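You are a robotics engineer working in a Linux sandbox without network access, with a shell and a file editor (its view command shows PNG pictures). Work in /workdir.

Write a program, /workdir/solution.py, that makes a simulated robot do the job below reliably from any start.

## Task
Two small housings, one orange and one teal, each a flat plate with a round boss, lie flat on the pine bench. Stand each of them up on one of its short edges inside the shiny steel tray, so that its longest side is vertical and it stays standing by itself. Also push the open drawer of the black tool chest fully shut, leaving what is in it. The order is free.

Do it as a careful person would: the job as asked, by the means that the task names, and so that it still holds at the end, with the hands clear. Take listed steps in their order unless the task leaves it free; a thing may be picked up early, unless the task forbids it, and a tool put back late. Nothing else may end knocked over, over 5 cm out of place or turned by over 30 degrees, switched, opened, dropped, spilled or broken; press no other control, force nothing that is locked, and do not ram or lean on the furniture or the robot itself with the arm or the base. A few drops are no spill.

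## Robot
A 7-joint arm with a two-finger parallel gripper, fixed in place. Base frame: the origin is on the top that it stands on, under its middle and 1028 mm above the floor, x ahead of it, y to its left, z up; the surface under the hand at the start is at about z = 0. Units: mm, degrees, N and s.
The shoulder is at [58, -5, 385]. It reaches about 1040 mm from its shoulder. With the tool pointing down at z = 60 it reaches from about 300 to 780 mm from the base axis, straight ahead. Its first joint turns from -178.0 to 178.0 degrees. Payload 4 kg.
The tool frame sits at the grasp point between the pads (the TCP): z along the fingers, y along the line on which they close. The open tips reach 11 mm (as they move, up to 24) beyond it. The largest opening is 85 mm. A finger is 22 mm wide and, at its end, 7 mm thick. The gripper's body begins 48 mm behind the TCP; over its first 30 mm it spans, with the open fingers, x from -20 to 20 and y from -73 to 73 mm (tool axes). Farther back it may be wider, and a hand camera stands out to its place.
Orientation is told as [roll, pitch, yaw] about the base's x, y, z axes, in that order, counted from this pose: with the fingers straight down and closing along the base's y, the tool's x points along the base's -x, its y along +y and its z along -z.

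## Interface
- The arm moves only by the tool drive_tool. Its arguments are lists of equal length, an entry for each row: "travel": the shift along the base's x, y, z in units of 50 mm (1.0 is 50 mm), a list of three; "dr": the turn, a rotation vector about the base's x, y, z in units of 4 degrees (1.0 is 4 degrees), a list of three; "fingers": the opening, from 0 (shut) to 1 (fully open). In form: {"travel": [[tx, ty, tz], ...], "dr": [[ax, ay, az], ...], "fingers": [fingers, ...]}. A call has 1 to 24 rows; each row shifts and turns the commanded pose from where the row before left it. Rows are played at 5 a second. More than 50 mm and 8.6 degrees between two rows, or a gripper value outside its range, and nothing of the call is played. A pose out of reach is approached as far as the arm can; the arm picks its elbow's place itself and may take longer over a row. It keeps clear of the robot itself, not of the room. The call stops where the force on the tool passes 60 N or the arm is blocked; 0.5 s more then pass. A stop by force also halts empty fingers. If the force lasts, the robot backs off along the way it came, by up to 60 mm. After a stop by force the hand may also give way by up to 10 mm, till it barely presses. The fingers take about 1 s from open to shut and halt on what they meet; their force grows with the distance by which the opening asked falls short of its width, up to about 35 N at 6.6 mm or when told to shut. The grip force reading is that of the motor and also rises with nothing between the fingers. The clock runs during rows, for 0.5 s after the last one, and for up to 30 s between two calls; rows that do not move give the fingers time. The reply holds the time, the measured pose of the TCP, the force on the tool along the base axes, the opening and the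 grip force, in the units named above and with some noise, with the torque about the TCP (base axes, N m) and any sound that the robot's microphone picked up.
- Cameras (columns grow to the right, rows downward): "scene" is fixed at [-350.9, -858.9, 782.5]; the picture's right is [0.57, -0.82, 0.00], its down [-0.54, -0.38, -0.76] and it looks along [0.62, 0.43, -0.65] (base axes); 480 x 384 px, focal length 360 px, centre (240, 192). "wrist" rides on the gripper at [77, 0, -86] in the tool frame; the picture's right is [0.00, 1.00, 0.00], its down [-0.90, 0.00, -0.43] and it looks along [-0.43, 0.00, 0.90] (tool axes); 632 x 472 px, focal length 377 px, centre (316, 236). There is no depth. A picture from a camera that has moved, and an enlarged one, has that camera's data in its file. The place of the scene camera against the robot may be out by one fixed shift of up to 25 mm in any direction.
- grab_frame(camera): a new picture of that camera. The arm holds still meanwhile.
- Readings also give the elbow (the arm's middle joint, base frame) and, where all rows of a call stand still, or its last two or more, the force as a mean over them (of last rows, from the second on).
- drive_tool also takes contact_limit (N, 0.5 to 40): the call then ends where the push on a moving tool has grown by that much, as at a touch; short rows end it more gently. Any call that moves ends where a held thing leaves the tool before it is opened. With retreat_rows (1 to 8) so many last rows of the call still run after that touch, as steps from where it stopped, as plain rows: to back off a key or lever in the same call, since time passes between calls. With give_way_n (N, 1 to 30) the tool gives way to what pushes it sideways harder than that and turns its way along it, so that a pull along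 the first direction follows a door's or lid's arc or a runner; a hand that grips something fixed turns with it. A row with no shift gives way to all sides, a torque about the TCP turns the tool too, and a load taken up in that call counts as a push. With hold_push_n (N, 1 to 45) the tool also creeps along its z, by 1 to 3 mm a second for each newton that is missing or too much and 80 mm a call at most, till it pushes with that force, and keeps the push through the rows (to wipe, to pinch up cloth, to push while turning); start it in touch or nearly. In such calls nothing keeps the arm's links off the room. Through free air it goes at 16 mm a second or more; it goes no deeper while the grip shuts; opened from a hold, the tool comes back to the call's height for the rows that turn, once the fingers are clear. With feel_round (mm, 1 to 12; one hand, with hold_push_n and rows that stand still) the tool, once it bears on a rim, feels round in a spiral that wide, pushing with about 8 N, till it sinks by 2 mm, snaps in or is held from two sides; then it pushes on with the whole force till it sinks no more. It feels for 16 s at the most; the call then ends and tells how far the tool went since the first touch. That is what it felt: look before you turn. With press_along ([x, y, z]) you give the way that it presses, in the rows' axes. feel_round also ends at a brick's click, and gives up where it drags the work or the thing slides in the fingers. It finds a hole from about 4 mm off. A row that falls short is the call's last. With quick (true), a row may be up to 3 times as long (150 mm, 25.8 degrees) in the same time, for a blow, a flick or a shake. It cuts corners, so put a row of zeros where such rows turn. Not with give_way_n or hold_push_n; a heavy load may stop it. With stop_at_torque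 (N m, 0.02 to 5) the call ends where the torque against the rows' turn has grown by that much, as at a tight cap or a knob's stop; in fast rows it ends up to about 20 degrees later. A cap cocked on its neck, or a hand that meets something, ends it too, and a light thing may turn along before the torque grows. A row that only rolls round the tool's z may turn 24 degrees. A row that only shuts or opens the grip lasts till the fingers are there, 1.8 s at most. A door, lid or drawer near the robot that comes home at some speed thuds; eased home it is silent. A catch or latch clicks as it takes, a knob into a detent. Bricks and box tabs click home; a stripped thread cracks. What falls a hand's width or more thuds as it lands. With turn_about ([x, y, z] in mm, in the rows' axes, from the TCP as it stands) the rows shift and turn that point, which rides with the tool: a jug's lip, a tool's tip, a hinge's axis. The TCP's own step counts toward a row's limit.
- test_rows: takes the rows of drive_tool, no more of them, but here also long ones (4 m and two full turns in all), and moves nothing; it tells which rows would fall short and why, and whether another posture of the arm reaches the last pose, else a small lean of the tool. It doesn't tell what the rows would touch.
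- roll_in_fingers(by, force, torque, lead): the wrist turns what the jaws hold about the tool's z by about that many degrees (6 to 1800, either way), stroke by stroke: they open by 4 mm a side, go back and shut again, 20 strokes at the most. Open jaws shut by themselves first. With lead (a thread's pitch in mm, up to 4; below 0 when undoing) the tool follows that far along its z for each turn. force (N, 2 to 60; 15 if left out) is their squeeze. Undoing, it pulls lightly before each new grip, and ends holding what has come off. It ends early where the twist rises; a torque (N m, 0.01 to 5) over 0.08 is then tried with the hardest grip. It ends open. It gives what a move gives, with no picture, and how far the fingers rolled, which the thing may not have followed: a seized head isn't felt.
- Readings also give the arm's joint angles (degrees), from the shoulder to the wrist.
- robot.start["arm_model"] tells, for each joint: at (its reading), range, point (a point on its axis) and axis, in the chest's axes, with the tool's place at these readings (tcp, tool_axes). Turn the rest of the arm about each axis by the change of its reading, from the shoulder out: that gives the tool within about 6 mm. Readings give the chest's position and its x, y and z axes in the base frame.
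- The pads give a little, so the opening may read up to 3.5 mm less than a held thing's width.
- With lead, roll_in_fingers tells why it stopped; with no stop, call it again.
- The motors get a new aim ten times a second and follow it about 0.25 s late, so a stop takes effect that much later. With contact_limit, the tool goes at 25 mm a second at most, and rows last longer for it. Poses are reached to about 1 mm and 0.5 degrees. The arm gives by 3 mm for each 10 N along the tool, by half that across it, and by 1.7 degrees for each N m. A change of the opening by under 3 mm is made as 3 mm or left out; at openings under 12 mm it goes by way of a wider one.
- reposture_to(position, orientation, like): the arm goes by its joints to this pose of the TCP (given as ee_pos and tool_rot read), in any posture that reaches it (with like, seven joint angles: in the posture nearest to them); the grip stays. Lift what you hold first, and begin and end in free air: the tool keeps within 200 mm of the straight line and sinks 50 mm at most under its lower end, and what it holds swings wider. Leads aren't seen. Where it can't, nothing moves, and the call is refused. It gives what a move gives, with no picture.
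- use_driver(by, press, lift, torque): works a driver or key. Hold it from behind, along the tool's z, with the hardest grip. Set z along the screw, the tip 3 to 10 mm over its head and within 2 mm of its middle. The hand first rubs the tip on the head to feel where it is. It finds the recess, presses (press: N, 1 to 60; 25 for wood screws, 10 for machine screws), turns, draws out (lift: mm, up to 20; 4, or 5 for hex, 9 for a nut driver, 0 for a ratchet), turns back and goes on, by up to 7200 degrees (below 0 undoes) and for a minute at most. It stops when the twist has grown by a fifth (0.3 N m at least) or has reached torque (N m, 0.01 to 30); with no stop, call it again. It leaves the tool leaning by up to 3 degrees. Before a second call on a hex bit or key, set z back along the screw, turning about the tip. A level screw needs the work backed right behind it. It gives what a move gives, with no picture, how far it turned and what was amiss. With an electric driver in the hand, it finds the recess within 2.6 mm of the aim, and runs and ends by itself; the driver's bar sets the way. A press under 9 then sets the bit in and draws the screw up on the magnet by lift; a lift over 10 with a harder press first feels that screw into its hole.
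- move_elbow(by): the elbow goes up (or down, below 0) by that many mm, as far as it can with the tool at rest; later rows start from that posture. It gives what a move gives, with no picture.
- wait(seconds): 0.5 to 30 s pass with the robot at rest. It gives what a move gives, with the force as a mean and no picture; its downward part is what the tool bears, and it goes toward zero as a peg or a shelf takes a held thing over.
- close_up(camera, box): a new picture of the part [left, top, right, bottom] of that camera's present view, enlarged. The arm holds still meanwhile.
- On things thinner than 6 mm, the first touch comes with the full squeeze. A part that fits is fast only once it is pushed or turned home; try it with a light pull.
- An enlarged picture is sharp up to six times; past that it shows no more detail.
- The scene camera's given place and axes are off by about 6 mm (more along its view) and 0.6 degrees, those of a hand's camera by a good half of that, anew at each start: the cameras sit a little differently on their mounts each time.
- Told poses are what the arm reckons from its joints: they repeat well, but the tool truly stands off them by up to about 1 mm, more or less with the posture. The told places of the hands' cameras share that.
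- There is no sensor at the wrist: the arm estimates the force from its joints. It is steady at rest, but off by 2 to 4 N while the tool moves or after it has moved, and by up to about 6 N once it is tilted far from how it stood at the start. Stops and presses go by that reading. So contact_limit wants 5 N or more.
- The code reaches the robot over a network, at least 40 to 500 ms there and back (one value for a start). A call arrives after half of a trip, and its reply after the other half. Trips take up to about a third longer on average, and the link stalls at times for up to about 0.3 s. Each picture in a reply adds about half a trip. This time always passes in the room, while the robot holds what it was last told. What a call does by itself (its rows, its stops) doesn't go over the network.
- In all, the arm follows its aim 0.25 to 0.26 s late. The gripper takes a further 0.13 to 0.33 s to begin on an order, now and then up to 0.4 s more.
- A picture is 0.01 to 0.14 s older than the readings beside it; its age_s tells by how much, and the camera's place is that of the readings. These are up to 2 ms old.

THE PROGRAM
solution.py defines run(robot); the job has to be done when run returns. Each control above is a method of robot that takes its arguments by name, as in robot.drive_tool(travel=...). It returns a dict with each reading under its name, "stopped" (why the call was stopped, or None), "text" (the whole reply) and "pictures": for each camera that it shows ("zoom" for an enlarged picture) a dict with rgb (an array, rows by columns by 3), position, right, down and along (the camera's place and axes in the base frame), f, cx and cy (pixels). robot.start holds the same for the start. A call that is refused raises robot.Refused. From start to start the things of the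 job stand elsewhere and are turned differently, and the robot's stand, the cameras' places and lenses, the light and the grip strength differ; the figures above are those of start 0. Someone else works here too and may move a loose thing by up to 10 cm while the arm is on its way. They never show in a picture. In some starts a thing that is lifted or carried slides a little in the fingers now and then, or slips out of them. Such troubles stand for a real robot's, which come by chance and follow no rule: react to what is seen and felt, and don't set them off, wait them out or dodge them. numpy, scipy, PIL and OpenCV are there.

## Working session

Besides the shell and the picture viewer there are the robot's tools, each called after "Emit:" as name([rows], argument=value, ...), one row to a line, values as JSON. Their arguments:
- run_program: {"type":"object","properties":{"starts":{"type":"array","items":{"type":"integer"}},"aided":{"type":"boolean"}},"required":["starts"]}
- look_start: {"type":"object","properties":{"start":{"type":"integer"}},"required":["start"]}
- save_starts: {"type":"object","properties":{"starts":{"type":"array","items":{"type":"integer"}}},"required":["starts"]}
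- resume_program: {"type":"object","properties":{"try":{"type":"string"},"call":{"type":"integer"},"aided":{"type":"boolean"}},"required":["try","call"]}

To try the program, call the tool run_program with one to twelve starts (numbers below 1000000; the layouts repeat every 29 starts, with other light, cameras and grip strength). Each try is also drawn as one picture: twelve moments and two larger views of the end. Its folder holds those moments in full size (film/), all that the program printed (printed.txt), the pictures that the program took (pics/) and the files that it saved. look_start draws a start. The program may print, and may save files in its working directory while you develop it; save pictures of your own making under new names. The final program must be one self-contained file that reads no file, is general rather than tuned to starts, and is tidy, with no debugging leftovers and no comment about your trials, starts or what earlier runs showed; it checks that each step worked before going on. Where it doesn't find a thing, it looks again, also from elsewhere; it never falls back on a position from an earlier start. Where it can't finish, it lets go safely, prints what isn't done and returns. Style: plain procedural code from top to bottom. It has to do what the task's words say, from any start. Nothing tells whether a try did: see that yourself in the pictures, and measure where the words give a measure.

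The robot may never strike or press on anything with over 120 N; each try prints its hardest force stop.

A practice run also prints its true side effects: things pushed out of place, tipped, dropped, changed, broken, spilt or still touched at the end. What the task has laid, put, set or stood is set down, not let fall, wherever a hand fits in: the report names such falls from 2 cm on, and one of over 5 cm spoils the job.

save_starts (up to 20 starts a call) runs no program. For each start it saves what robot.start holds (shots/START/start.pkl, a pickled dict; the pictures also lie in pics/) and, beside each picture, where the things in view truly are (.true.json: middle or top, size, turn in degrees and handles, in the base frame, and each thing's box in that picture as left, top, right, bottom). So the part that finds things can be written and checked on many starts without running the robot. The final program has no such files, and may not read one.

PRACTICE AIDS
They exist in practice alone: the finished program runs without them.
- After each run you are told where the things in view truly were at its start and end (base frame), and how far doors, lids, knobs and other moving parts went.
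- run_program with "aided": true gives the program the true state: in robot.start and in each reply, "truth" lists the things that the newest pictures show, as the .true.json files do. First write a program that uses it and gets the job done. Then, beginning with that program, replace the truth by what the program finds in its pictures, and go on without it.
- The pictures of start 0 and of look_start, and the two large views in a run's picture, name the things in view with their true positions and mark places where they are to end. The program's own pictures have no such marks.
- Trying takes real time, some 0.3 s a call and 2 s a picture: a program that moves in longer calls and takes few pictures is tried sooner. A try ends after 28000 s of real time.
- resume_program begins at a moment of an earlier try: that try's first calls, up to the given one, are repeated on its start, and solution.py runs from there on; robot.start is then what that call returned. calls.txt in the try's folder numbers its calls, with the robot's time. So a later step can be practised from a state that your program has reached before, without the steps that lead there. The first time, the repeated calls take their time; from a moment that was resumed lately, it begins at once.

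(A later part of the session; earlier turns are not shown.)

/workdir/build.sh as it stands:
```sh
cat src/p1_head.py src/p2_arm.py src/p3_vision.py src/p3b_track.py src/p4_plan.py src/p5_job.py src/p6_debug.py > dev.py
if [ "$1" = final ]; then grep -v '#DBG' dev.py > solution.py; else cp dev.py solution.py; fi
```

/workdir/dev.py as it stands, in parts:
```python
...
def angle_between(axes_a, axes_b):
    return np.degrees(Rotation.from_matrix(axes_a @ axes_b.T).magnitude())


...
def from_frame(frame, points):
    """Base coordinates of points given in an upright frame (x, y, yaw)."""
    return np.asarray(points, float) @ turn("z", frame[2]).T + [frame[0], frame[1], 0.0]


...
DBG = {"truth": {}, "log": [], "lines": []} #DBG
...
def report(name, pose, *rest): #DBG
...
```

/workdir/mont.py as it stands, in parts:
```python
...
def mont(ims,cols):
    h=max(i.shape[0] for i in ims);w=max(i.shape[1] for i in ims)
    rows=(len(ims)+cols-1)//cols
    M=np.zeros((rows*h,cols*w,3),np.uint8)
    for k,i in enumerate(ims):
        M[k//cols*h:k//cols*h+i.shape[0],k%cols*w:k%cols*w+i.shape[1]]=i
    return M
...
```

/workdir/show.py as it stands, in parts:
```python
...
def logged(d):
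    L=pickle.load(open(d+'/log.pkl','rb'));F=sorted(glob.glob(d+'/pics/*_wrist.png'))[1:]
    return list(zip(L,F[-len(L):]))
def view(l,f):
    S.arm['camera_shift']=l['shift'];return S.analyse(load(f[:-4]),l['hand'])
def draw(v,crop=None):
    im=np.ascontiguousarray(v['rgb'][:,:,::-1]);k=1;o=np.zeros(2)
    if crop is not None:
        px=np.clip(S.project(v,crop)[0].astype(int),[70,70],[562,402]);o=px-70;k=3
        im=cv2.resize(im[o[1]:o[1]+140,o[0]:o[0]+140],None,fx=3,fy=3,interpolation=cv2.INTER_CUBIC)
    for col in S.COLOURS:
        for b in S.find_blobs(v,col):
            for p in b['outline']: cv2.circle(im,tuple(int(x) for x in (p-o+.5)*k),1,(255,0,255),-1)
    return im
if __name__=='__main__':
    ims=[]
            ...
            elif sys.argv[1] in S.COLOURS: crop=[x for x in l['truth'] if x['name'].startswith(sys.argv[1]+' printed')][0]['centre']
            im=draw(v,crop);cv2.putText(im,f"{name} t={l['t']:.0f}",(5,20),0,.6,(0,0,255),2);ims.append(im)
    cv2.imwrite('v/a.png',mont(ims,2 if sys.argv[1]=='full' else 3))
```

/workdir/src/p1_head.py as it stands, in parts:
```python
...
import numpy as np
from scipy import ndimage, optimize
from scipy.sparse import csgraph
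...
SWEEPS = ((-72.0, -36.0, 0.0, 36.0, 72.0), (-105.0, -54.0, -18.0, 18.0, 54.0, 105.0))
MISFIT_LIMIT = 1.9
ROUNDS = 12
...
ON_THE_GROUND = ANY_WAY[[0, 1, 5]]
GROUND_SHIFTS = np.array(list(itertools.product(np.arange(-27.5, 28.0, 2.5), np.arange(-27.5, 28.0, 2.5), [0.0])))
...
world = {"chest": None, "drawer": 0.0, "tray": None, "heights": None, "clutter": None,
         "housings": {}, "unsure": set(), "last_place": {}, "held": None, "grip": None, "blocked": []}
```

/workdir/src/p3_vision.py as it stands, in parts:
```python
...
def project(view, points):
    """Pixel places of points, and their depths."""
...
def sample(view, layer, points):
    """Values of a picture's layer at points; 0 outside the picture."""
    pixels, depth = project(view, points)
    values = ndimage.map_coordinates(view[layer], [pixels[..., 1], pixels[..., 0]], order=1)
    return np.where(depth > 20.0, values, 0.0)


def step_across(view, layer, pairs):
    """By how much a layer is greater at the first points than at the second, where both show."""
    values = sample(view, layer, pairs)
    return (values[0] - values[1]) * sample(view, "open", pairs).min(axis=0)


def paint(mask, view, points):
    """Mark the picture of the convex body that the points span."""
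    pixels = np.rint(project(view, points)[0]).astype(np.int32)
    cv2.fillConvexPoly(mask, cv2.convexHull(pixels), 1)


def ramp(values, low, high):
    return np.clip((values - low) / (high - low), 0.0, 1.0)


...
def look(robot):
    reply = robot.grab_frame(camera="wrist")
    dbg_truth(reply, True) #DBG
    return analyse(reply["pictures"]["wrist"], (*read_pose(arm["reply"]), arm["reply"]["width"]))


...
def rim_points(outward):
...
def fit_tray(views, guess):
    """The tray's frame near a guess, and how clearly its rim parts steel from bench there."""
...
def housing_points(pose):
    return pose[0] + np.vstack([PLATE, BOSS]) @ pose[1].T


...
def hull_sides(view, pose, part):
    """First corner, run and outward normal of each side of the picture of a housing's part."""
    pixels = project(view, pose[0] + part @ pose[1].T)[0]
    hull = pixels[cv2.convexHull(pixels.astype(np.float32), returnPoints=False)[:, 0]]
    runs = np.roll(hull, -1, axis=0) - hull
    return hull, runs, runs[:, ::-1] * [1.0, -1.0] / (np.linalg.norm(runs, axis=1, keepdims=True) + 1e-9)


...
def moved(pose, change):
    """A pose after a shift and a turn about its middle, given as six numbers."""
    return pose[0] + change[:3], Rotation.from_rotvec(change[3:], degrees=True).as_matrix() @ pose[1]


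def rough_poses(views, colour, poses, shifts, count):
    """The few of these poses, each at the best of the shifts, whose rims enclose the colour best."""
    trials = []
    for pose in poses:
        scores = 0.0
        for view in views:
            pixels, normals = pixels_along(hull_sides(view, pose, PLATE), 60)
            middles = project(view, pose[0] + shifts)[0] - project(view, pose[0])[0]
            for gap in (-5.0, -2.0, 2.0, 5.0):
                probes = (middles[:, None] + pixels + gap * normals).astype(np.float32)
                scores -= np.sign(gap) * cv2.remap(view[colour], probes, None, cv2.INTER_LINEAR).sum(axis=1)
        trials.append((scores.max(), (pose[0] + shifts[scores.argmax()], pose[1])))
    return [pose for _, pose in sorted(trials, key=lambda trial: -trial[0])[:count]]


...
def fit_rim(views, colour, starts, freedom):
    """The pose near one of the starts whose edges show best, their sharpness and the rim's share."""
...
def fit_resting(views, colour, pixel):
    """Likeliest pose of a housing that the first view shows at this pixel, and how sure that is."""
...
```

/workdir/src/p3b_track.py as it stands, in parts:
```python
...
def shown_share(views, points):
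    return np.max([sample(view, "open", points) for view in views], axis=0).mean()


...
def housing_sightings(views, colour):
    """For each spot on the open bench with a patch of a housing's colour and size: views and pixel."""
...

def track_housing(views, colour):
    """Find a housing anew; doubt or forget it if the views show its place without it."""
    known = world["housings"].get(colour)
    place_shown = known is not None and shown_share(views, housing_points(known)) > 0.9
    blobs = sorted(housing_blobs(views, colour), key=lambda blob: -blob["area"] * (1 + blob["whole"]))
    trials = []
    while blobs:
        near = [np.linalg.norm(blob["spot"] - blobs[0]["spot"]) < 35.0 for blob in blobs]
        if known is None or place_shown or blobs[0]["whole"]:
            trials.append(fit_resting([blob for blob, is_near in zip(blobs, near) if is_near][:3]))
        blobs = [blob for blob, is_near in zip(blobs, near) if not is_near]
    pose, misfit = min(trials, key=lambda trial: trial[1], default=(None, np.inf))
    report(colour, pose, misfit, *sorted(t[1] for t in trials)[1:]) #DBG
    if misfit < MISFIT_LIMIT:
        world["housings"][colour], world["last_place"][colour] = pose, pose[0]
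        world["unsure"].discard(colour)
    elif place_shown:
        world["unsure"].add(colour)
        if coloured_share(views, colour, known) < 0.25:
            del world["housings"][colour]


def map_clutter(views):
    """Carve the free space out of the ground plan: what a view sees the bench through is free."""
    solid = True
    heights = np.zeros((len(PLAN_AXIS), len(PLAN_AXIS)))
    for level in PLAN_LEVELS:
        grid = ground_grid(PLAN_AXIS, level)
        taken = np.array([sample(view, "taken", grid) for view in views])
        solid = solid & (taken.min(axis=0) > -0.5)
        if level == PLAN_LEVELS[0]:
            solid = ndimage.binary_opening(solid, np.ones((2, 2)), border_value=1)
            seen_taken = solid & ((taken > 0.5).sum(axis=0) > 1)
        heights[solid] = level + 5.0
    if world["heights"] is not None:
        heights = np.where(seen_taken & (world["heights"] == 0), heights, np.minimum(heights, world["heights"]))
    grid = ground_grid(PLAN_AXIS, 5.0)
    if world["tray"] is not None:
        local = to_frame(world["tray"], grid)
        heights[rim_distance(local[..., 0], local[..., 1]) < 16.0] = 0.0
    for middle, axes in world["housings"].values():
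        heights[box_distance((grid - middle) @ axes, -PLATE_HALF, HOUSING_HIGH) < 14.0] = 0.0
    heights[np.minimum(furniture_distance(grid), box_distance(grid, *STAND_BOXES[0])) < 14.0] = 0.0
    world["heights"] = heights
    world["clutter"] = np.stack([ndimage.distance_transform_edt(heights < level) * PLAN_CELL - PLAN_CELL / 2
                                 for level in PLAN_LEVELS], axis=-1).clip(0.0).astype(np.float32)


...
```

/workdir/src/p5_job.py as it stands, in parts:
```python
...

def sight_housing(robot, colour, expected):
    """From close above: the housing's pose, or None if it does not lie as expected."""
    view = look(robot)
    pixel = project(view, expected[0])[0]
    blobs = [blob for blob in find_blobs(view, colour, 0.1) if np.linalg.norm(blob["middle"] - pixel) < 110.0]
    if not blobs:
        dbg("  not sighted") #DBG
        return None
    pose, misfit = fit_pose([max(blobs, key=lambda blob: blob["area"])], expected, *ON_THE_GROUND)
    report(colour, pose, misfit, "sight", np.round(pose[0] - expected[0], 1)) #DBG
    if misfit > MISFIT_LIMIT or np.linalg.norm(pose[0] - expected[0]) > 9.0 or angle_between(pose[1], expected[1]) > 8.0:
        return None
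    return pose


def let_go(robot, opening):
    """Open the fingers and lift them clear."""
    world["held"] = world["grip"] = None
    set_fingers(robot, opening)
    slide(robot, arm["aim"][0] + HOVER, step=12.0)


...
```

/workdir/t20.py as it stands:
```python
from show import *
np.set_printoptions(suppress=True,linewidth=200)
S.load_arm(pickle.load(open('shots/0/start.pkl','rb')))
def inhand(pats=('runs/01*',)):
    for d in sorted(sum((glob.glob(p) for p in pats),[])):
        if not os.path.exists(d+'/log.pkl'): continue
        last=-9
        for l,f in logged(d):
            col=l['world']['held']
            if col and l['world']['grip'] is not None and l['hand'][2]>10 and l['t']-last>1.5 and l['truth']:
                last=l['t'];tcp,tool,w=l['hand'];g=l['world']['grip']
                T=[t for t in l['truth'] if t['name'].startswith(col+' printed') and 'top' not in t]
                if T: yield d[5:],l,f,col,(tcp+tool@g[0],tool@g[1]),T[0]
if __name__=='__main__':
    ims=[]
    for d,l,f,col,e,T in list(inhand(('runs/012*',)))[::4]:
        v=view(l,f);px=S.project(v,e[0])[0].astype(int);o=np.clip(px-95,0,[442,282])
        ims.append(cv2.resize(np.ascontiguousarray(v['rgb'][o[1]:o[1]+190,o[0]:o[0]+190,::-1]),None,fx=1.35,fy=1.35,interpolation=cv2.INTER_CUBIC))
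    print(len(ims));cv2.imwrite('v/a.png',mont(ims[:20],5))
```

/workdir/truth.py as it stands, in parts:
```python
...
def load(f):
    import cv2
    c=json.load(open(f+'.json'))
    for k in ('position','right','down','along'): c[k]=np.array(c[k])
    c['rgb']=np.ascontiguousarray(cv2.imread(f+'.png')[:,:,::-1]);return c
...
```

```bash
cd /workdir && python3 - <<'EOF'
import re
p='src/p3b_track.py';s=open(p).read()
a=s.index('def track_housing');b=s.index('def map_clutter')
s=s[:a]+'''def track_housing(views, colour):
    """Find a housing anew; doubt or forget it if the views show its place without it."""
    fits = []
    for seers, pixel in housing_sightings(views, colour):
        pose, score = fit_resting(seers, colour, pixel)
        fits.append((pose, score * ramp(shown_share(seers, housing_points(pose)), 0.3, 0.9)))
    pose, score = max(fits, key=lambda fit: fit[1], default=(None, 0.0))
    report(colour, pose, score, *sorted(t[1] for t in fits)[:-1]) #DBG
    known = world["housings"].get(colour)
    if score > GOOD_FIT:
        world["housings"][colour], world["last_place"][colour] = pose, pose[0]
        world["unsure"].discard(colour)
    elif known is not None and shown_share(views, housing_points(known)) > 0.9:
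        world["unsure"].add(colour)
        if max(sample(view, colour, housing_points(known)).mean() for view in views) < 0.25:
            del world["housings"][colour]
    elif known is None and score > GOOD_FIT / 2.0:
        world["last_place"][colour] = pose[0]


'''+s[b:]
open(p,'w').write(s)

p='src/p1_head.py';s=open(p).read()
s=s.replace('MISFIT_LIMIT = 1.9','GOOD_FIT = 0.6')
open(p,'w').write(s)

p='src/p5_job.py';s=open(p).read()
a=s.index('def sight_housing');b=s.index('def let_go')
s=s[:a]+'''def sight_housing(robot, colour, expected):
    """From close above: the housing's pose, or None if it does not lie as expected."""
    views = [look(robot)]
    pose, score = fit_rim(views, colour, rough_poses(views, colour, [expected], GROUND_SHIFTS, 1), ON_THE_GROUND)
    report(colour, pose, score, "sight", np.round(pose[0] - expected[0], 1)) #DBG
    in_place = np.linalg.norm(pose[0] - expected[0]) < 9.0 and angle_between(pose[1], expected[1]) < 8.0
    return pose if in_place and score > GOOD_FIT else None


'''+s[b:]
open(p,'w').write(s)

p='src/p3_vision.py';s=open(p).read()
s+='''

def fit_held(view, colour, expected):
    """Likeliest pose of a housing that may have slid between the pads, and how sure that is."""
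    tool = view["hand"][1]
    sight = (expected[0] - view["position"]) @ tool * [1.0, 0.0, 1.0]
    sight = tool @ sight / np.linalg.norm(sight)
    poses = [moved(expected, np.r_[depth * sight, angle * tool[:, 1]])
             for depth, angle in itertools.product(np.arange(-12.0, 16.1, 4.0), np.arange(-16.0, 16.1, 8.0))]
    shifts = np.arange(-16.0, 16.1, 0.8)[:, None] * np.cross(tool[:, 1], sight)
    freedom = np.array([[*(0.5 * shifts[-1] / 16.0), 0, 0, 0], [*(0.5 * tool[:, 1]), 0, 0, 0],
                        [*(2.0 * sight), 0, 0, 0], [0, 0, 0, *(3.0 * tool[:, 1])]])
    return fit_rim([view], colour, rough_poses([view], colour, poses, shifts, 4), freedom)
'''
open(p,'w').write(s)
EOF
sh build.sh
cat > t26.py <<'EOF'
from t20 import *
from scipy.spatial.transform import Rotation
D=pickle.load(open('v/ih.pkl','rb'));E=[];t0=time.time();D=[x for x in D if not (x[0]=='010_start4' and x[1]['t']>380)]
for d,l,f,col,e,T in D:
    if d<'013': e=(e[0]+e[1][:,2],e[1])
    v=view(l,f);tool=l['hand'][1];p,s=S.fit_held(v,col,e)
    tilt=np.degrees(np.arccos(np.clip(p[1][2,2],-1,1)));te=np.degrees(np.arccos(np.clip(e[1][2,2],-1,1)))
    err=(p[0]+3*p[1][:,2]-T['centre'])@tool;dt=tilt-T['tilt'];slid=np.linalg.norm(e[0]+3*e[1][:,2]-T['centre'])
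    gt=round(np.degrees(np.arctan2(*(tool.T@e[1][:,2])[[0,2]])))
    E.append((abs(dt),np.linalg.norm(err),s))
    c=np.r_[(p[0]-e[0])@tool,Rotation.from_matrix(p[1]@e[1].T).as_rotvec(degrees=True)@tool[:,1]]
    if len(sys.argv)>1 or abs(dt)>3 or np.linalg.norm(err)>4.5 or s<.7 or slid>4: print(d,round(l['t']),col,gt,'z',round(l['hand'][0][2]),'c',np.round(c,1),'err',np.round(err,1),'dtilt',round(dt,1),'true slide',round(slid,1),round(T['tilt']-te),'s',round(s,2))
print(len(E),np.round(np.percentile(E,[0,10,50,90,100],axis=0).T,2),round((time.time()-t0)/len(E),2))
EOF
python3 t26.py
```

```text
010_start4 326 orange 125 z 125 c [-4.5 -0.2  4.6 22.2] err [-5.2 -0.6  2.7] dtilt -22.1 true slide 1.2 0 s 0.94
011_start16 286 orange -140 z 100 c [ -2.8   0.2  -2.6 -10.5] err [-2.   0.1 -3.1] dtilt 10.6 true slide 0.4 0 s 0.75
011_start4 231 teal 125 z 100 c [-1.9  0.   4.6  2. ] err [-2.2  0.4  4.1] dtilt 2.0 true slide 0.6 0 s 1.01
012_start0 203 orange -135 z 101 c [-3.8 -0.7 -0.1 -5.9] err [-1.8 -0.3 -2. ] dtilt 5.9 true slide 2.4 0 s 0.68
012_start0 214 orange -135 z 118 c [-0.6 -0.8  3.9  3.2] err [ 0.1 -0.3 -0.3] dtilt 0.3 true slide 4.4 3 s 0.75
012_start0 217 orange -135 z 228 c [-7.6 -0.4 -4.3  6.1] err [ -5.1  -0.1 -12. ] dtilt 4.6 true slide 8.4 1 s 0.49
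012_start0 219 orange -135 z 227 c [-3.8 -0.4  8.4  1.9] err [-0.5 -0.5 -0. ] dtilt 0.3 true slide 9.1 2 s 0.95
012_start0 225 orange -135 z 119 c [-3.8 -0.7  7.4  2. ] err [-0.5 -0.3 -0.2] dtilt -0.1 true slide 8.5 2 s 0.69
012_start0 229 orange -135 z 57 c [-3.7 -0.8  8.1  2.2] err [-0.8 -1.   0.3] dtilt 0.2 true slide 8.4 2 s 0.91
012_start16 156 orange 180 z 99 c [ 0.3 -0.   4.6  1.4] err [-0.6 -0.6 -0.5] dtilt 1.2 true slide 5.2 0 s 1.04
012_start16 160 orange 180 z 38 c [0.6 0.3 4.6 1.4] err [-0.1 -0.  -0.4] dtilt 1.2 true slide 5.1 0 s 1.01
012_start16 221 orange 125 z 124 c [-3.8  0.5  9.3 -9.5] err [-2.1  0.9  0.3] dtilt 0.7 true slide 9.6 9 s 1.03
012_start16 230 orange 125 z 228 c [-2.8  0.3  9.3 -9. ] err [-0.6  0.   0.2] dtilt -0.6 true slide 9.8 10 s 1.03
012_start16 232 orange 125 z 226 c [-3.   0.2  8.6 -9. ] err [-1.1  0.4  0. ] dtilt -0.5 true slide 9.2 9 s 1.03
012_start16 244 orange 125 z 124 c [-3.9  0.3  9.  -9.6] err [-2.1  0.4  0. ] dtilt -0.2 true slide 9.5 10 s 1.03
012_start16 248 orange 125 z 63 c [ -3.7   0.4   8.2 -10. ] err [-1.3  0.9 -0. ] dtilt 0.2 true slide 9.0 10 s 1.01
012_start2 233 teal 135 z 60 c [-12.1   0.2   9.4  -9.7] err [-10.8   1.2  10.4] dtilt 9.7 true slide 1.6 0 s 0.64
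012_start5 383 orange -135 z 101 c [-1.4  0.7 -2.3 -6.4] err [-1.9  1.4 -2.2] dtilt 6.3 true slide 1.1 0 s 0.71
012_start5 488 teal 125 z 100 c [-7.8  1.1  6.1 -3.8] err [-0.9  0.9  2.4] dtilt -1.6 true slide 7.8 5 s 1.01
012_start5 497 teal 125 z 126 c [-8.6  0.1  4.3 -7.9] err [-1.5  0.3  0.7] dtilt 0.7 true slide 7.9 7 s 1.05
012_start5 502 teal 125 z 64 c [-7.8  0.5  4.9 -3.7] err [-1.8  0.8  1.3] dtilt -0.5 true slide 7.0 4 s 1.02
103 [[ 0.04  0.19  0.54  1.49 22.14]
 [ 0.2   0.7   1.51  2.7  15.07]
 [ 0.49  0.92  1.02  1.04  1.06]] 0.19
```

```bash
cd /workdir && python3 - <<'EOF'
s=open('show.py').read()
a=s.index('    for col in S.COLOURS:\n        for b in S.find_blobs');b=s.index('    return im\n')
s=s[:a]+'''    for pose in poses:
        for part in (S.PLATE,S.BOSS,S.HOLE):
            h=S.hull_sides(v,pose,part)[0];cv2.polylines(im,[(((h-o+.5)*k-.5)*8).astype(np.int32)],True,(255,0,255),1,cv2.LINE_AA,3)
'''+s[b:]
s=s.replace('def draw(v,crop=None):','def draw(v,crop=None,poses=()):').replace('im=draw(v,crop);','im=draw(v,crop,l["world"]["housings"].values());')
open('show.py','w').write(s)
EOF
cat > t27.py <<'EOF'
from t20 import *
D=pickle.load(open('v/ih.pkl','rb'));ims=[]
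for d,l,f,col,e,T in D:
    if (d,round(l['t'])) in [('010_start4',326),('011_start16',286),('012_start0',203),('012_start5',383)]:
        e=(e[0]+e[1][:,2],e[1]);v=view(l,f);p,s=S.fit_held(v,col,e);ims.append(draw(v,e[0],[p]));ims.append(draw(v,e[0],[]));print(T)
cv2.imwrite('v/a.png',mont(ims,4))
EOF
python3 t27.py
```

```text
{'name': 'orange printed housing', 'centre': [-273.0, 486.0, 103.0], 'size': [50.0, 40.0, 20.0], 'yaw': -49.0, 'tilt': 90, 'foot_top_z': [78.0, 128.0]}
{'name': 'orange printed housing', 'centre': [407.0, -273.0, 85.0], 'size': [50.0, 40.0, 20.0], 'yaw': 98.0, 'tilt': 0, 'foot_top_z': [75.0, 95.0]}
{'name': 'orange printed housing', 'centre': [53.0, -495.0, 85.0], 'size': [50.0, 40.0, 20.0], 'yaw': 135.0, 'tilt': 0, 'foot_top_z': [75.0, 95.0]}
{'name': 'orange printed housing', 'centre': [391.0, -334.0, 85.0], 'size': [50.0, 40.0, 20.0], 'yaw': 177.0, 'tilt': 0, 'foot_top_z': [75.0, 95.0]}
```

View /workdir/v/a.png

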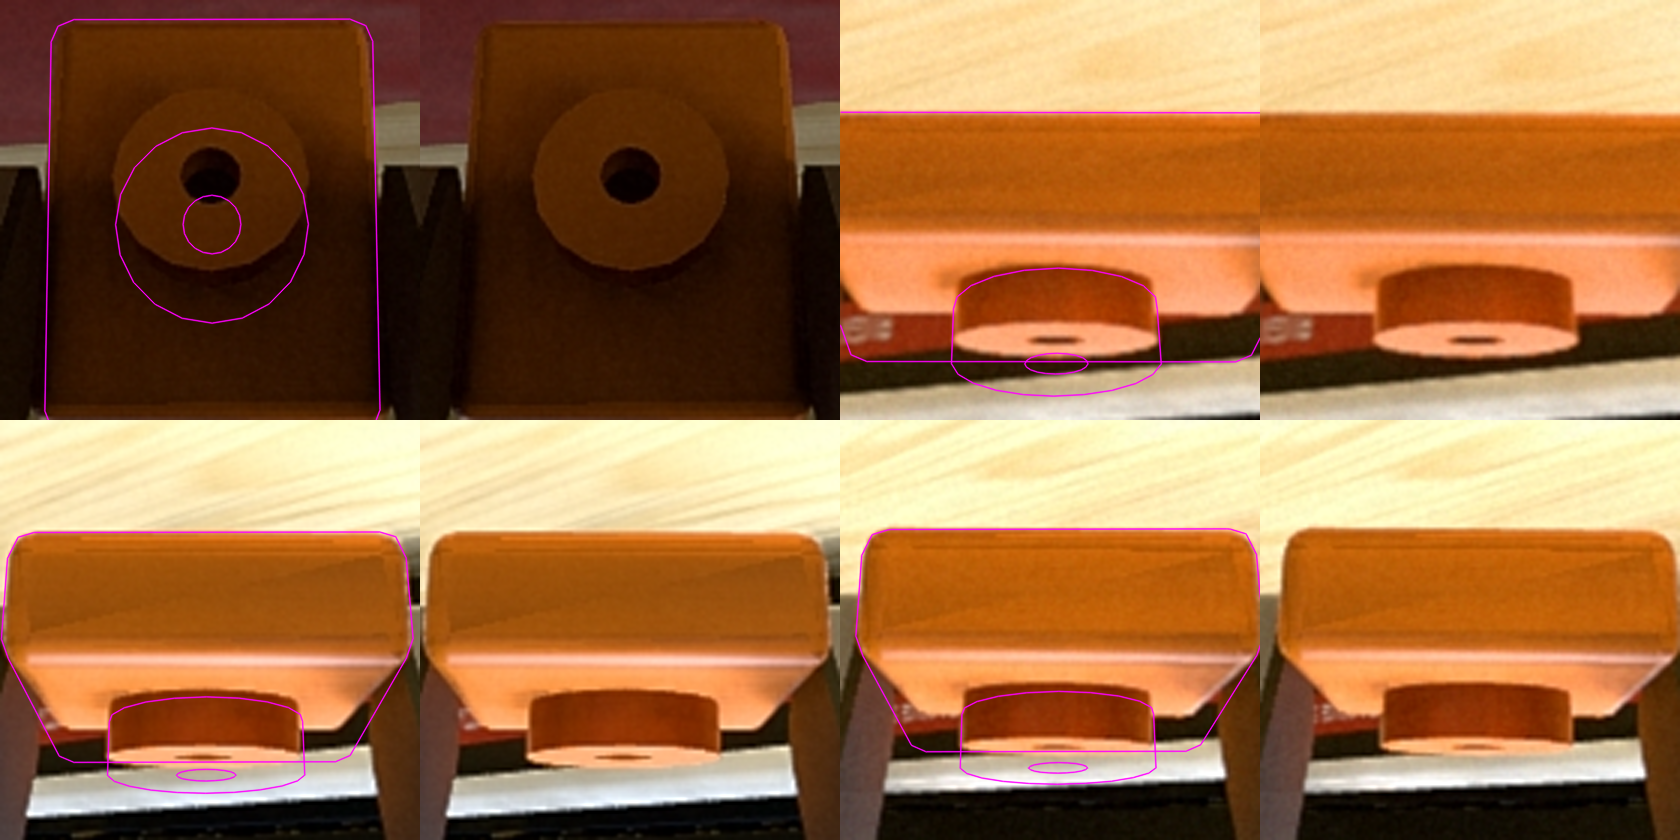

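```bash
cd /workdir && python3 - <<'EOF'
p='src/p3_vision.py';s=open(p).read()
a=s.index('def fit_held')
s=s[:a]+'''def fit_held(view, colour, expected):
    """Likeliest pose of a housing that may have slid between the pads, and how sure that is."""
    pivot = view["hand"][1][:, 1]
    across = np.cross(pivot, expected[0] - view["position"])
    across /= np.linalg.norm(across)
    deeper = np.cross(across, pivot)
    starts = [expected]
    for angle in (-12.0, -4.0, 4.0, 12.0):
        poses = [moved(expected, np.r_[depth * deeper, angle * pivot]) for depth in np.arange(-12.0, 16.1, 2.0)]
        starts += rough_poses([view], colour, poses, np.arange(-16.0, 16.1, 0.8)[:, None] * across, 1)
    freedom = linalg.block_diag([0.5 * across, 0.5 * pivot, 2.0 * deeper], 3.0 * pivot)
    return fit_rim([view], colour, starts, freedom)
'''
open(p,'w').write(s)
p='src/p1_head.py';s=open(p).read()
s=s.replace('from scipy import ndimage, optimize','from scipy import linalg, ndimage, optimize')
open(p,'w').write(s)
EOF
sh build.sh; python3 t26.py
```

```text
011_start16 286 orange -140 z 100 c [ -2.7   0.2  -2.7 -10.4] err [-2.   0.  -3.2] dtilt 10.5 true slide 0.4 0 s 0.75
011_start4 231 teal 125 z 100 c [-2.   0.   4.7  2. ] err [-2.3  0.4  4.2] dtilt 2.0 true slide 0.6 0 s 1.01
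012_start0 214 orange -135 z 118 c [-0.6 -0.8  3.9  3.2] err [ 0.1 -0.3 -0.3] dtilt 0.3 true slide 4.4 3 s 0.75
012_start0 217 orange -135 z 228 c [-5.2 -0.5  5.9 -5. ] err [-2.3 -0.2 -2.2] dtilt -6.5 true slide 8.4 1 s 0.56
012_start0 219 orange -135 z 227 c [-3.8 -0.5  8.4  1.9] err [-0.6 -0.5 -0. ] dtilt 0.3 true slide 9.1 2 s 0.95
012_start0 225 orange -135 z 119 c [-3.7 -0.7  7.4  2. ] err [-0.4 -0.3 -0.3] dtilt -0.1 true slide 8.5 2 s 0.7
012_start0 229 orange -135 z 57 c [-3.6 -0.8  7.9  2.2] err [-0.7 -1.   0.1] dtilt 0.2 true slide 8.4 2 s 0.91
012_start16 156 orange 180 z 99 c [0.3 0.  4.6 1.4] err [-0.6 -0.6 -0.5] dtilt 1.2 true slide 5.2 0 s 1.04
012_start16 160 orange 180 z 38 c [0.6 0.3 4.6 1.2] err [-0.2 -0.1 -0.4] dtilt 1.0 true slide 5.1 0 s 1.01
012_start16 221 orange 125 z 124 c [-3.8  0.5  9.3 -9.5] err [-2.1  0.9  0.3] dtilt 0.7 true slide 9.6 9 s 1.03
012_start16 230 orange 125 z 228 c [-2.9  0.3  9.4 -9. ] err [-0.6  0.   0.3] dtilt -0.6 true slide 9.8 10 s 1.03
012_start16 232 orange 125 z 226 c [-2.9  0.2  8.5 -9. ] err [-1.   0.4 -0.1] dtilt -0.5 true slide 9.2 9 s 1.03
012_start16 244 orange 125 z 124 c [-3.9  0.3  9.  -9.6] err [-2.1  0.4  0. ] dtilt -0.2 true slide 9.5 10 s 1.03
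012_start16 248 orange 125 z 63 c [ -3.7   0.5   8.3 -10. ] err [-1.3  0.9  0. ] dtilt 0.2 true slide 9.0 10 s 1.01
012_start2 233 teal 135 z 60 c [-12.1   0.3   9.4  -9.4] err [-10.8   1.3  10.4] dtilt 9.4 true slide 1.6 0 s 0.64
012_start5 488 teal 125 z 100 c [-7.8  1.2  6.1 -4. ] err [-0.9  1.   2.4] dtilt -1.4 true slide 7.8 5 s 1.01
012_start5 497 teal 125 z 126 c [-8.5  0.1  4.3 -7.9] err [-1.4  0.4  0.7] dtilt 0.7 true slide 7.9 7 s 1.05
012_start5 502 teal 125 z 64 c [-7.6  0.5  4.7 -4. ] err [-1.6  0.7  1.1] dtilt -0.2 true slide 7.0 4 s 1.02
103 [[ 0.06  0.17  0.47  1.14 10.54]
 [ 0.23  0.73  1.46  2.66 15.1 ]
 [ 0.56  0.92  1.02  1.04  1.06]] 0.24
```

```bash
cd /workdir && grep -h "hover" runs/01[12]*/log.txt | awk '{print}' | cut -c1-80; grep -H "carry" runs/012*/log.txt | sed -E 's/\[[^]]*\]//' | cut -c1-90; grep -H REFUSED runs/01*/log.txt | cut -c1-150
```

```text
99 orange flat err [0.1 0.4 0. ] -0.5 tilt 0 0.0 0.17 hover
157 orange flat err [2.4 0.7 0.1] -0.8 tilt 0 0.0 0.36 hover
214 orange flat err [0.4 1.3 0. ] 0.6 tilt 0 0.0 0.15 hover
268 orange flat err [1.8 1.4 0.1] 0.0 tilt 0 0.0 0.58 hover
339 orange flat err [ 0.2  0.1 -0. ] -0.2 tilt 0 0.0 0.14 hover
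384 orange flat-down err [-60.4  20.5  -0.1] 22.7 tilt 0 180.0 0.19 hover
95 orange stand err [ 30.3 327.5  15. ] -88.4 tilt 0 90.0 1.06 hover
138 orange stand err [ 35.8 323.9  15. ] 72.5 tilt 0 90.0 1.11 hover
198 orange edge err [ 72.4 393.3  10. ] -4.7 tilt 0 90.0 1.53 hover
244 orange stand err [ 30.9 332.4  15. ] -28.0 tilt 0 90.0 1.37 hover
275 orange stand err [ 18.4 339.   15. ] -71.7 tilt 0 90.0 1.07 hover
85 orange flat err [ 0.1 -1.6 -0. ] -0.0 tilt 0 0.0 0.13 hover
152 orange flat err [-1.3  0.5  0. ] -0.1 tilt 0 0.0 0.18 hover
174 tray err [2. 2.] 0.2 1.0 hover
219 teal flat err [ 0.2 -0.3 -0. ] -0.4 tilt 0 0.0 0.26 hover
244 tray err [-2. -2.] -0.2 0.96 hover
82 orange flat err [-2.3 -0.2 -0. ] 0.4 tilt 0 0.0 0.08 hover
151 orange flat err [ 0.7  0.7 -0. ] 0.5 tilt 0 0.0 0.14 hover
177 tray err [1.5 0. ] 0.1 0.96 hover
217 teal flat err [ 0.8  1.4 -0.1] -0.3 tilt 0 0.0 0.42 hover
240 tray err [-10.5  -8.5] -0.2 0.62 hover
258 tray err [ 1.5 -0.5] 0.5 0.85 hover
214 tray err [2. 3.] 5.6 0.33 hover
225 tray err [1.  0.5] 0.0 0.42 hover
293 tray err [-1.  0.] 0.3 0.96 hover
221 tray err [13. 13.] 1.2 0.6 hover
244 tray err [0.5 2. ] 0.1 0.96 hover
361 tray err [-0.5  0.5] 1.2 0.98 hover
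108 tray err [ 3. -2.] -0.7 0.96 hover
184 tray err [-2.5  1.5] 1.4 0.98 hover
112 tray err [-2.   1.5] 0.9 0.81 hover
229 tray err [-3.  -2.5] 1.6 0.78 hover
394 tray err [1.  2.5] 0.1 0.69 hover
497 tray err [ 1. -2.] 0.1 0.97 hover
271 tray err [2. 1.] -0.1 0.96 hover
345 tray err [-2.5 -0.5] 1.2 0.96 hover
runs/012_start0/log.txt:120 route 2  carry top 162 len 627 direct 538
runs/012_start0/log.txt:203 route 1  carry top 127 len 278 direct 270
runs/012_start0/log.txt:214 route 1  carry top 227 len 162 direct 161
runs/012_start0/log.txt:219 route 1  carry top 227 len 160 direct 155
runs/012_start0/log.txt:283 route 2  carry top 258 len 370 direct 208
runs/012_start16/log.txt:149 route 2  carry top 203 len 644 direct 432
runs/012_start16/log.txt:204 route 2  carry top 147 len 324 direct 282
runs/012_start16/log.txt:211 route 2  carry top 209 len 174 direct 136
runs/012_start16/log.txt:212 route 2  carry top 267 len 221 direct 179
runs/012_start16/log.txt:221 route 1  carry top 228 len 173 direct 149
runs/012_start16/log.txt:232 route 1  carry top 227 len 185 direct 126
runs/012_start16/log.txt:238 route 1  carry top 198 len 138 direct 90
runs/012_start16/log.txt:302 route 1  carry top 101 len 300 direct 290
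runs/012_start16/log.txt:349 route 2  carry top 337 len 548 direct 236
runs/012_start17/log.txt:98 route 2  carry top 154 len 290 direct 253
runs/012_start17/log.txt:171 route 2  carry top 159 len 309 direct 276
runs/012_start2/log.txt:102 route 2  carry top 211 len 804 direct 434
runs/012_start2/log.txt:163 route 3  carry top 231 len 913 direct 453
runs/012_start2/log.txt:219 route 3  carry top 148 len 433 direct 302
runs/012_start5/log.txt:110 route 1  carry top 99 len 220 direct 216
runs/012_start5/log.txt:164 route 2  carry top 288 len 768 direct 262
runs/012_start5/log.txt:307 route 1  carry top 101 len 16 direct 15
runs/012_start5/log.txt:383 route 1  carry top 127 len 339 direct 331
runs/012_start5/log.txt:488 route 2  carry top 134 len 242 direct 222
runs/012_start6/log.txt:187 route 2  carry top 101 len 521 direct 486
runs/012_start6/log.txt:259 route 3  carry top 169 len 267 direct 143
runs/012_start6/log.txt:333 route 3  carry top 232 len 531 direct 214
runs/010_start17/log.txt:170   REFUSED [ 68.  -5.  -5. 107.   0.  53.  -1.] [106.  -5.   0. 107.   0.  53.  -1.]
runs/010_start17/log.txt:206   REFUSED [ 68.  -6.  -5. 107.   0.  52.  -1.] [106.  -5.   0. 107.   0.  53.  -1.]
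runs/010_start17/log.txt:242   REFUSED [ 69.  -6.  -4. 108.   0.  52.  -1.] [106.  -5.   0. 107.   0.  53.  -1.]
runs/010_start4/log.txt:950   REFUSED [ 84.  26. -39.  97.  -8.  50.  66.] [ 48.  25. -19. 133. -58.  33.  35.]
runs/011_start26/log.txt:236   REFUSED [-32.  52. -36. 141.  80. -10.  35.] [-19.  34. -32. 136.  65.  30.   9.]
runs/012_start16/log.txt:209   REFUSED [ -6.  32.   1. 132. -86. -10.   8.] [ -23.   44.    0.  128. -101.   33.  -15.]
runs/012_start16/log.txt:211   REFUSED [ -21.   24.  -18.  128. -122.  -22.   46.] [-25.  39.  -4. 124. -87.  18. -10.]
runs/012_start16/log.txt:237   REFUSED [   5.   35.  -29.  108. -126.  -56.   52.] [-23.  44.   0. 127. -99.  33. -15.]
```

```bash
cd /workdir && cat > t28.py <<'EOF'
from t20 import *
ims=[]
for d in sorted(glob.glob('runs/011*')+glob.glob('runs/012*')):
    ts=[int(x.split()[0]) for x in open(d+'/log.txt') if 'tray' in x and 'hover' in x]
    P=logged(d)
    for t in ts:
        l,f=min(P,key=lambda p:abs(p[0]['t']-t));v=view(l,f);S.world.update(l['world']);tcp,tool,w=l['hand'];g=l['world']['grip']
        if g is None: continue
        hid=np.zeros(v['open'].shape,np.uint8);S.paint(hid,v,S.housing_points((tcp+tool@g[0],tool@g[1])));hid=cv2.dilate(hid,np.ones((15,15),np.uint8))
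        v2=dict(v,open=v['open']*(1-hid))
        def con(v,fr,gap=6.):
            pairs=S.from_frame(fr,np.stack([S.rim_points(gap),S.rim_points(-gap)]))
            seen=S.sample(v,'open',pairs).min(0).sum()
            return S.step_across(v,'wood',pairs).sum()/max(2*seen,20),seen
        fr=l['world']['tray'];out=[]
        for r in (15,25,50):
            out.append(round(max(con(v2,fr+[r*np.cos(a),r*np.sin(a),0])[0] for a in np.arange(0,6.28,.4)),2))
        f2,c2=S.fit_tray([v2],fr)
        print(d[5:],t,np.round(con(v,fr),2),np.round(con(v2,fr),2),out,np.round(f2-fr,1),round(c2,2))
        im=draw(v)
        for p in S.project(v,S.from_frame(fr,S.rim_points(0.)))[0]: cv2.circle(im,tuple(int(x) for x in p),2,(255,0,255),-1)
        ims.append(cv2.resize(im,None,fx=.6,fy=.6,interpolation=cv2.INTER_AREA))
cv2.imwrite('v/a.png',mont(ims[:20],4))
EOF
python3 t28.py
```

```text
011_start26 174 [ 1. 54.] [ 1. 54.] [np.float32(0.81), np.float32(0.79), np.float32(0.68)] [4.  2.  0.7] 1.0
011_start26 244 [ 1. 54.] [ 1. 54.] [np.float32(0.79), np.float32(0.75), np.float32(0.68)] [ 0. -4.  0.] 0.96
011_start4 177 [ 1. 54.] [ 1. 54.] [np.float32(0.78), np.float32(0.76), np.float32(0.64)] [ 4. -2.  0.] 0.96
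011_start4 240 [ 1. 54.] [ 1. 54.] [np.float32(0.78), np.float32(0.65), np.float32(0.44)] [-2.  2.  0.] 0.96
011_start4 258 [ 0.85 68.  ] [ 1.   55.56] [np.float32(0.87), np.float32(0.84), np.float32(0.64)] [ 1.  -2.   1.4] 0.96
012_start0 214 [ 0.86 16.11] [0.79 8.11] [np.float32(0.4), np.float32(0.4), np.float32(0.09)] [0.5 0.  0.3] 0.33
012_start0 225 [ 0.73 16.19] [0.61 6.95] [np.float32(0.28), np.float32(0.3), np.float32(0.12)] [-0.5 -2.5 -1.8] 0.21
012_start0 293 [ 1. 54.] [ 1. 54.] [np.float32(0.75), np.float32(0.74), np.float32(0.61)] [2. 2. 0.] 1.0
012_start16 221 [ 1. 54.] [ 1. 54.] [np.float32(0.77), np.float32(0.74), np.float32(0.62)] [-1.  -1.5  2.1] 0.96
012_start16 244 [ 1. 54.] [ 1. 54.] [np.float32(0.77), np.float32(0.75), np.float32(0.65)] [1. 1. 0.] 0.96
012_start16 361 [ 0.99 54.  ] [ 0.99 54.  ] [np.float32(0.76), np.float32(0.76), np.float32(0.64)] [ 2.5 -1.5  1.8] 0.98
012_start17 108 [ 1. 52.] [ 1. 52.] [np.float32(0.77), np.float32(0.74), np.float32(0.64)] [ 0.  -4.5  0. ] 0.96
012_start17 184 [ 1. 52.] [ 1. 52.] [np.float32(0.79), np.float32(0.78), np.float32(0.65)] [-4.   0.  -2.1] 1.0
012_start2 112 [ 0.84 51.  ] [ 0.84 49.  ] [np.float32(0.7), np.float32(0.76), np.float32(0.61)] [1.  5.5 2.8] 0.79
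012_start2 229 [ 0.84 85.  ] [ 0.99 69.  ] [np.float32(0.75), np.float32(0.79), np.float32(0.6)] [-2.  -1.5  1.4] 0.92
012_start5 394 [ 0.94 17.  ] [ 1. 11.] [np.float32(0.7), np.float32(0.6), np.float32(0.17)] [ 1.5  3.  -0.3] 0.47
012_start5 497 [ 1. 56.] [ 1. 56.] [np.float32(0.76), np.float32(0.77), np.float32(0.64)] [-1.  -2.   0.4] 0.97
012_start6 271 [ 1. 54.] [ 1. 54.] [np.float32(0.77), np.float32(0.78), np.float32(0.66)] [5.  0.5 0. ] 0.96
012_start6 345 [ 1. 53.] [ 1. 53.] [np.float32(0.76), np.float32(0.76), np.float32(0.65)] [-1.5 -1.5  2.1] 0.96
```

View /workdir/v/a.png

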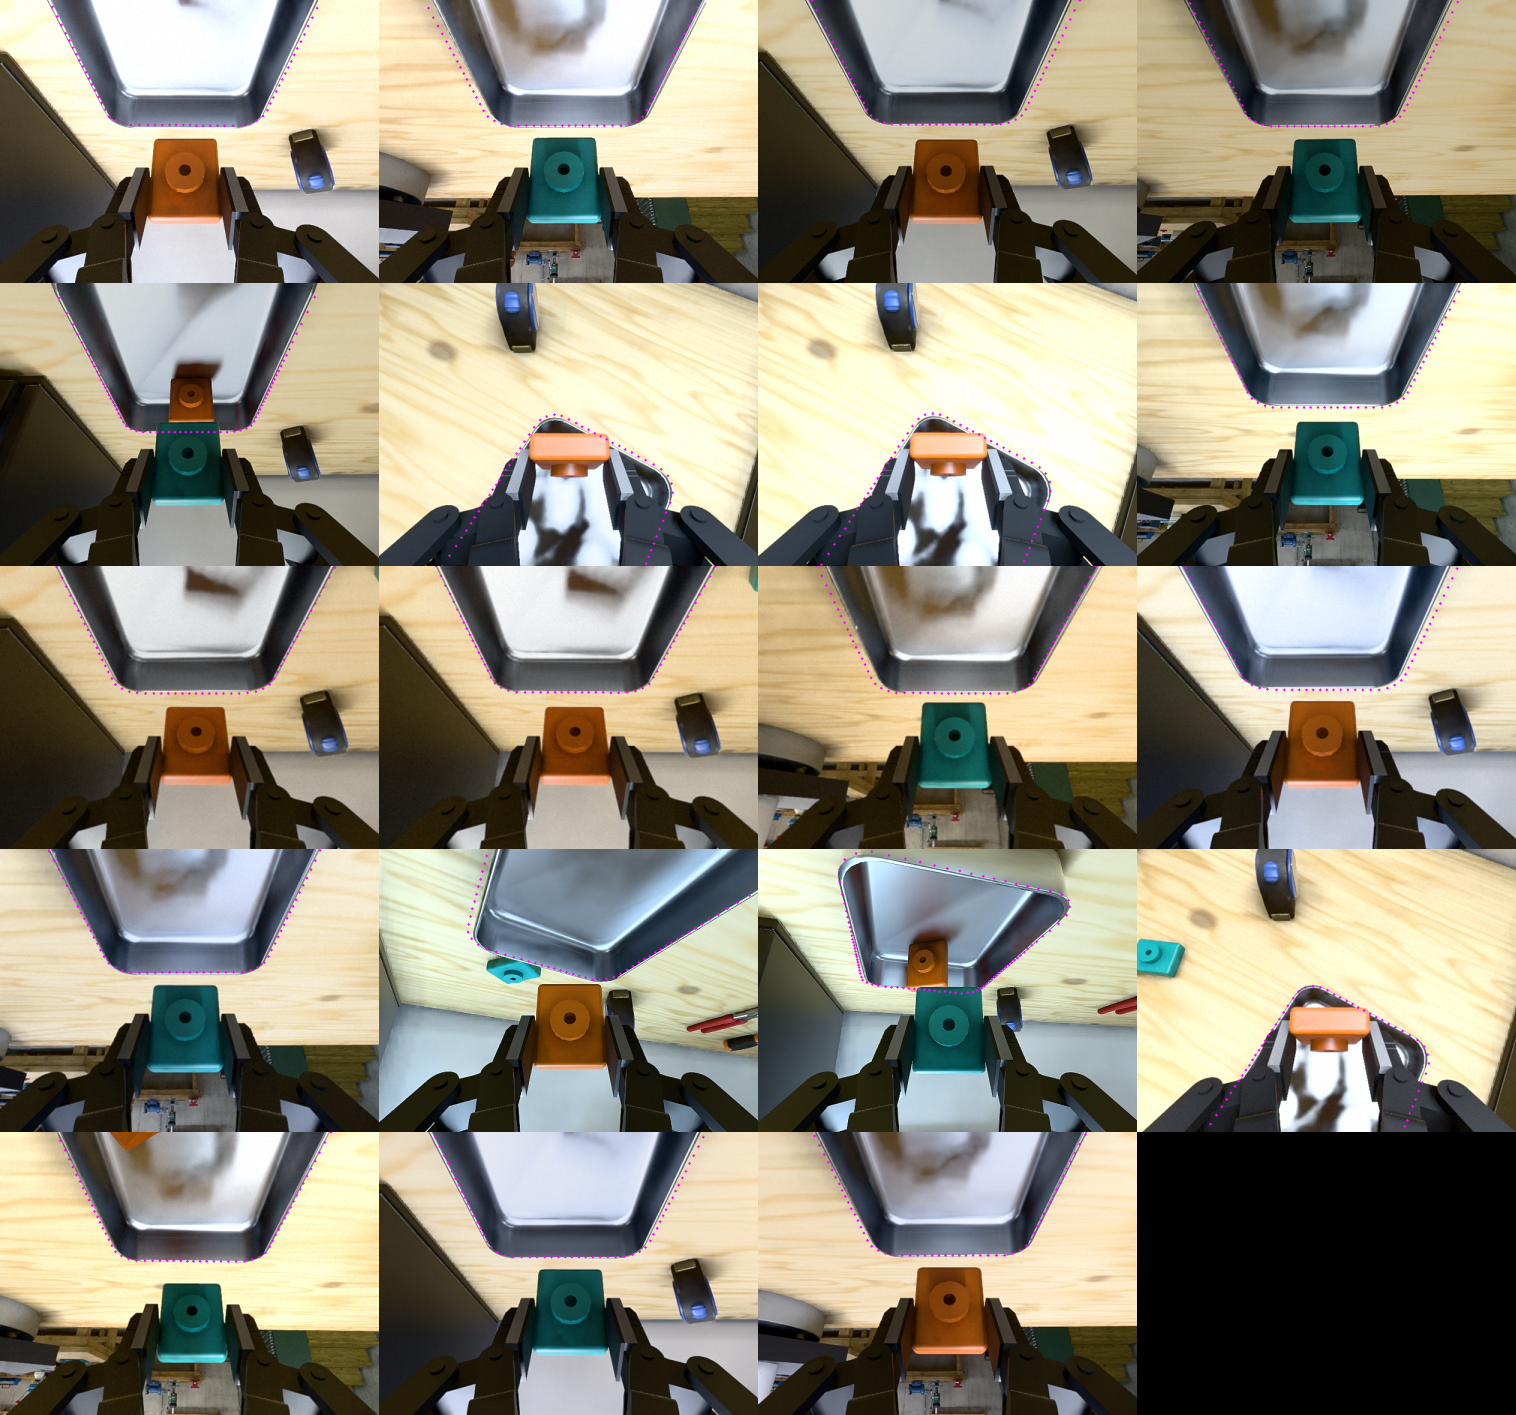

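```bash
cd /workdir && python3 - <<'EOF'
import pickle,glob,numpy as np
for d in sorted(glob.glob('runs/01*')):
    try: L=pickle.load(open(d+'/log.pkl','rb'))
    except: continue
    last={};out=[]
    for l in L:
        for t in l['truth'] or []:
            if 'top' in t or 'centre' not in t: continue
            n=t['name'];c=np.array(t['centre'])
            if n in last and np.linalg.norm(c-last[n])>8 and not ('housing' in n and (l['world']['held'] or '')in n and l['world']['held']): out.append((round(l['t']),n[:14],int(np.linalg.norm(c-last[n]))))
            last[n]=c
    print(d,out)
EOF
```

```text
runs/010_start1 [(39, 'orange tape ro', 962), (39, 'yellow tape ro', 959), (40, 'green tape rol', 961), (68, 'tool chest tap', 120), (68, 'orange tape ro', 127), (68, 'red tape roll', 131), (68, 'yellow tape ro', 127), (68, 'green tape rol', 127), (112, 'forty grit fla', 124), (140, 'orange printed', 75), (147, 'yellow tape ro', 922), (184, 'yellow tape ro', 922), (212, 'teal printed h', 73)]
runs/010_start17 [(35, 'red tape roll', 961), (35, 'orange tape ro', 962), (35, 'yellow tape ro', 959), (37, 'green tape rol', 961), (64, 'tool chest tap', 120), (64, 'red tape roll', 125), (64, 'orange tape ro', 125), (64, 'yellow tape ro', 125), (64, 'green tape rol', 125), (135, 'orange printed', 74), (165, 'yellow tape ro', 924), (165, 'green tape rol', 924), (165, 'orange tape ro', 926), (165, 'red tape roll', 926)]
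runs/010_start4 [(59, 'orange tape ro', 962), (88, 'yellow tape ro', 959), (234, 'orange printed', 75), (431, 'orange printed', 75), (612, 'orange printed', 75), (801, 'orange printed', 75), (978, 'green tape rol', 961), (1004, 'orange printed', 75)]
runs/011_start16 [(39, 'green tape rol', 961), (39, 'teal tape roll', 981), (74, 'tool chest tap', 120), (74, 'orange tape ro', 129), (74, 'yellow tape ro', 130), (74, 'red tape roll', 127), (74, 'green tape rol', 131), (74, 'teal tape roll', 130), (130, 'orange printed', 98), (308, 'orange printed', 75)]
runs/011_start2 [(37, 'teal tape roll', 981), (69, 'tool chest tap', 120), (69, 'green tape rol', 130)]
runs/011_start26 [(34, 'orange tape ro', 962), (34, 'yellow tape ro', 959), (34, 'green tape rol', 961), (66, 'tool chest tap', 119), (66, 'orange tape ro', 130), (66, 'yellow tape ro', 128), (66, 'red tape roll', 129), (66, 'green tape rol', 130), (66, 'teal tape roll', 945), (125, 'orange printed', 75), (194, 'orange printed', 74), (264, 'teal printed h', 73)]
runs/011_start4 [(33, 'orange tape ro', 962), (33, 'yellow tape ro', 959), (33, 'green tape rol', 961), (34, 'teal tape roll', 981), (63, 'tool chest tap', 119), (63, 'orange tape ro', 125), (63, 'red tape roll', 125), (63, 'yellow tape ro', 125), (63, 'green tape rol', 125), (122, 'orange printed', 75), (122, 'teal tape roll', 981), (123, 'forty grit fla', 125), (202, 'orange printed', 76), (283, 'teal printed h', 75)]
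runs/012_start0 [(14, 'spanner', 229), (18, 'spanner', 229), (18, 'spanner', 229), (21, 'spanner', 229), (52, 'orange tape ro', 962), (52, 'red tape roll', 961), (52, 'yellow tape ro', 959), (52, 'green tape rol', 961), (84, 'tool chest tap', 120), (84, 'orange tape ro', 131), (84, 'red tape roll', 131), (84, 'yellow tape ro', 133), (84, 'green tape rol', 131), (92, 'green tape rol', 923), (92, 'yellow tape ro', 922), (94, 'forty grit fla', 130), (104, 'orange tape ro', 924), (126, 'orange tape ro', 924), (126, 'yellow tape ro', 922), (136, 'orange printed', 75), (217, 'green tape rol', 923), (317, 'teal printed h', 14)]
runs/012_start16 [(39, 'green tape rol', 961), (39, 'teal tape roll', 981), (70, 'tool chest tap', 120), (70, 'orange tape ro', 126), (70, 'yellow tape ro', 130), (70, 'red tape roll', 129), (70, 'green tape rol', 128), (70, 'teal tape roll', 129), (101, 'orange printed', 87), (174, 'orange printed', 9), (265, 'orange printed', 9), (324, 'teal printed h', 14), (385, 'teal printed h', 11)]
runs/012_start17 [(36, 'red tape roll', 961), (36, 'orange tape ro', 962), (36, 'yellow tape ro', 959), (38, 'green tape rol', 961), (67, 'tool chest tap', 120), (67, 'orange tape ro', 126), (67, 'red tape roll', 126), (67, 'yellow tape ro', 125), (67, 'green tape rol', 125), (136, 'orange printed', 13), (205, 'teal printed h', 13)]
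runs/012_start2 [(37, 'teal tape roll', 981), (65, 'tool chest tap', 120), (65, 'green tape rol', 133), (133, 'orange printed', 12), (171, 'teal tape roll', 134), (194, 'teal printed h', 14), (251, 'teal printed h', 15)]
runs/012_start5 [(39, 'yellow tape ro', 959), (39, 'green tape rol', 962), (41, 'teal tape roll', 981), (71, 'tool chest tap', 120), (71, 'orange tape ro', 127), (71, 'red tape roll', 132), (71, 'yellow tape ro', 127), (71, 'green tape rol', 127), (130, 'orange printed', 77), (180, 'orange printed', 135), (227, 'teal printed h', 73), (331, 'teal printed h', 13), (415, 'orange printed', 14), (522, 'teal printed h', 14)]
runs/012_start6 [(38, 'green tape rol', 961), (38, 'teal tape roll', 980), (68, 'tool chest tap', 120), (68, 'orange tape ro', 127), (68, 'yellow tape ro', 130), (68, 'red tape roll', 128), (68, 'green tape rol', 127), (96, 'orange printed', 87), (214, 'orange printed', 14), (291, 'teal printed h', 13), (366, 'orange printed', 13)]
```

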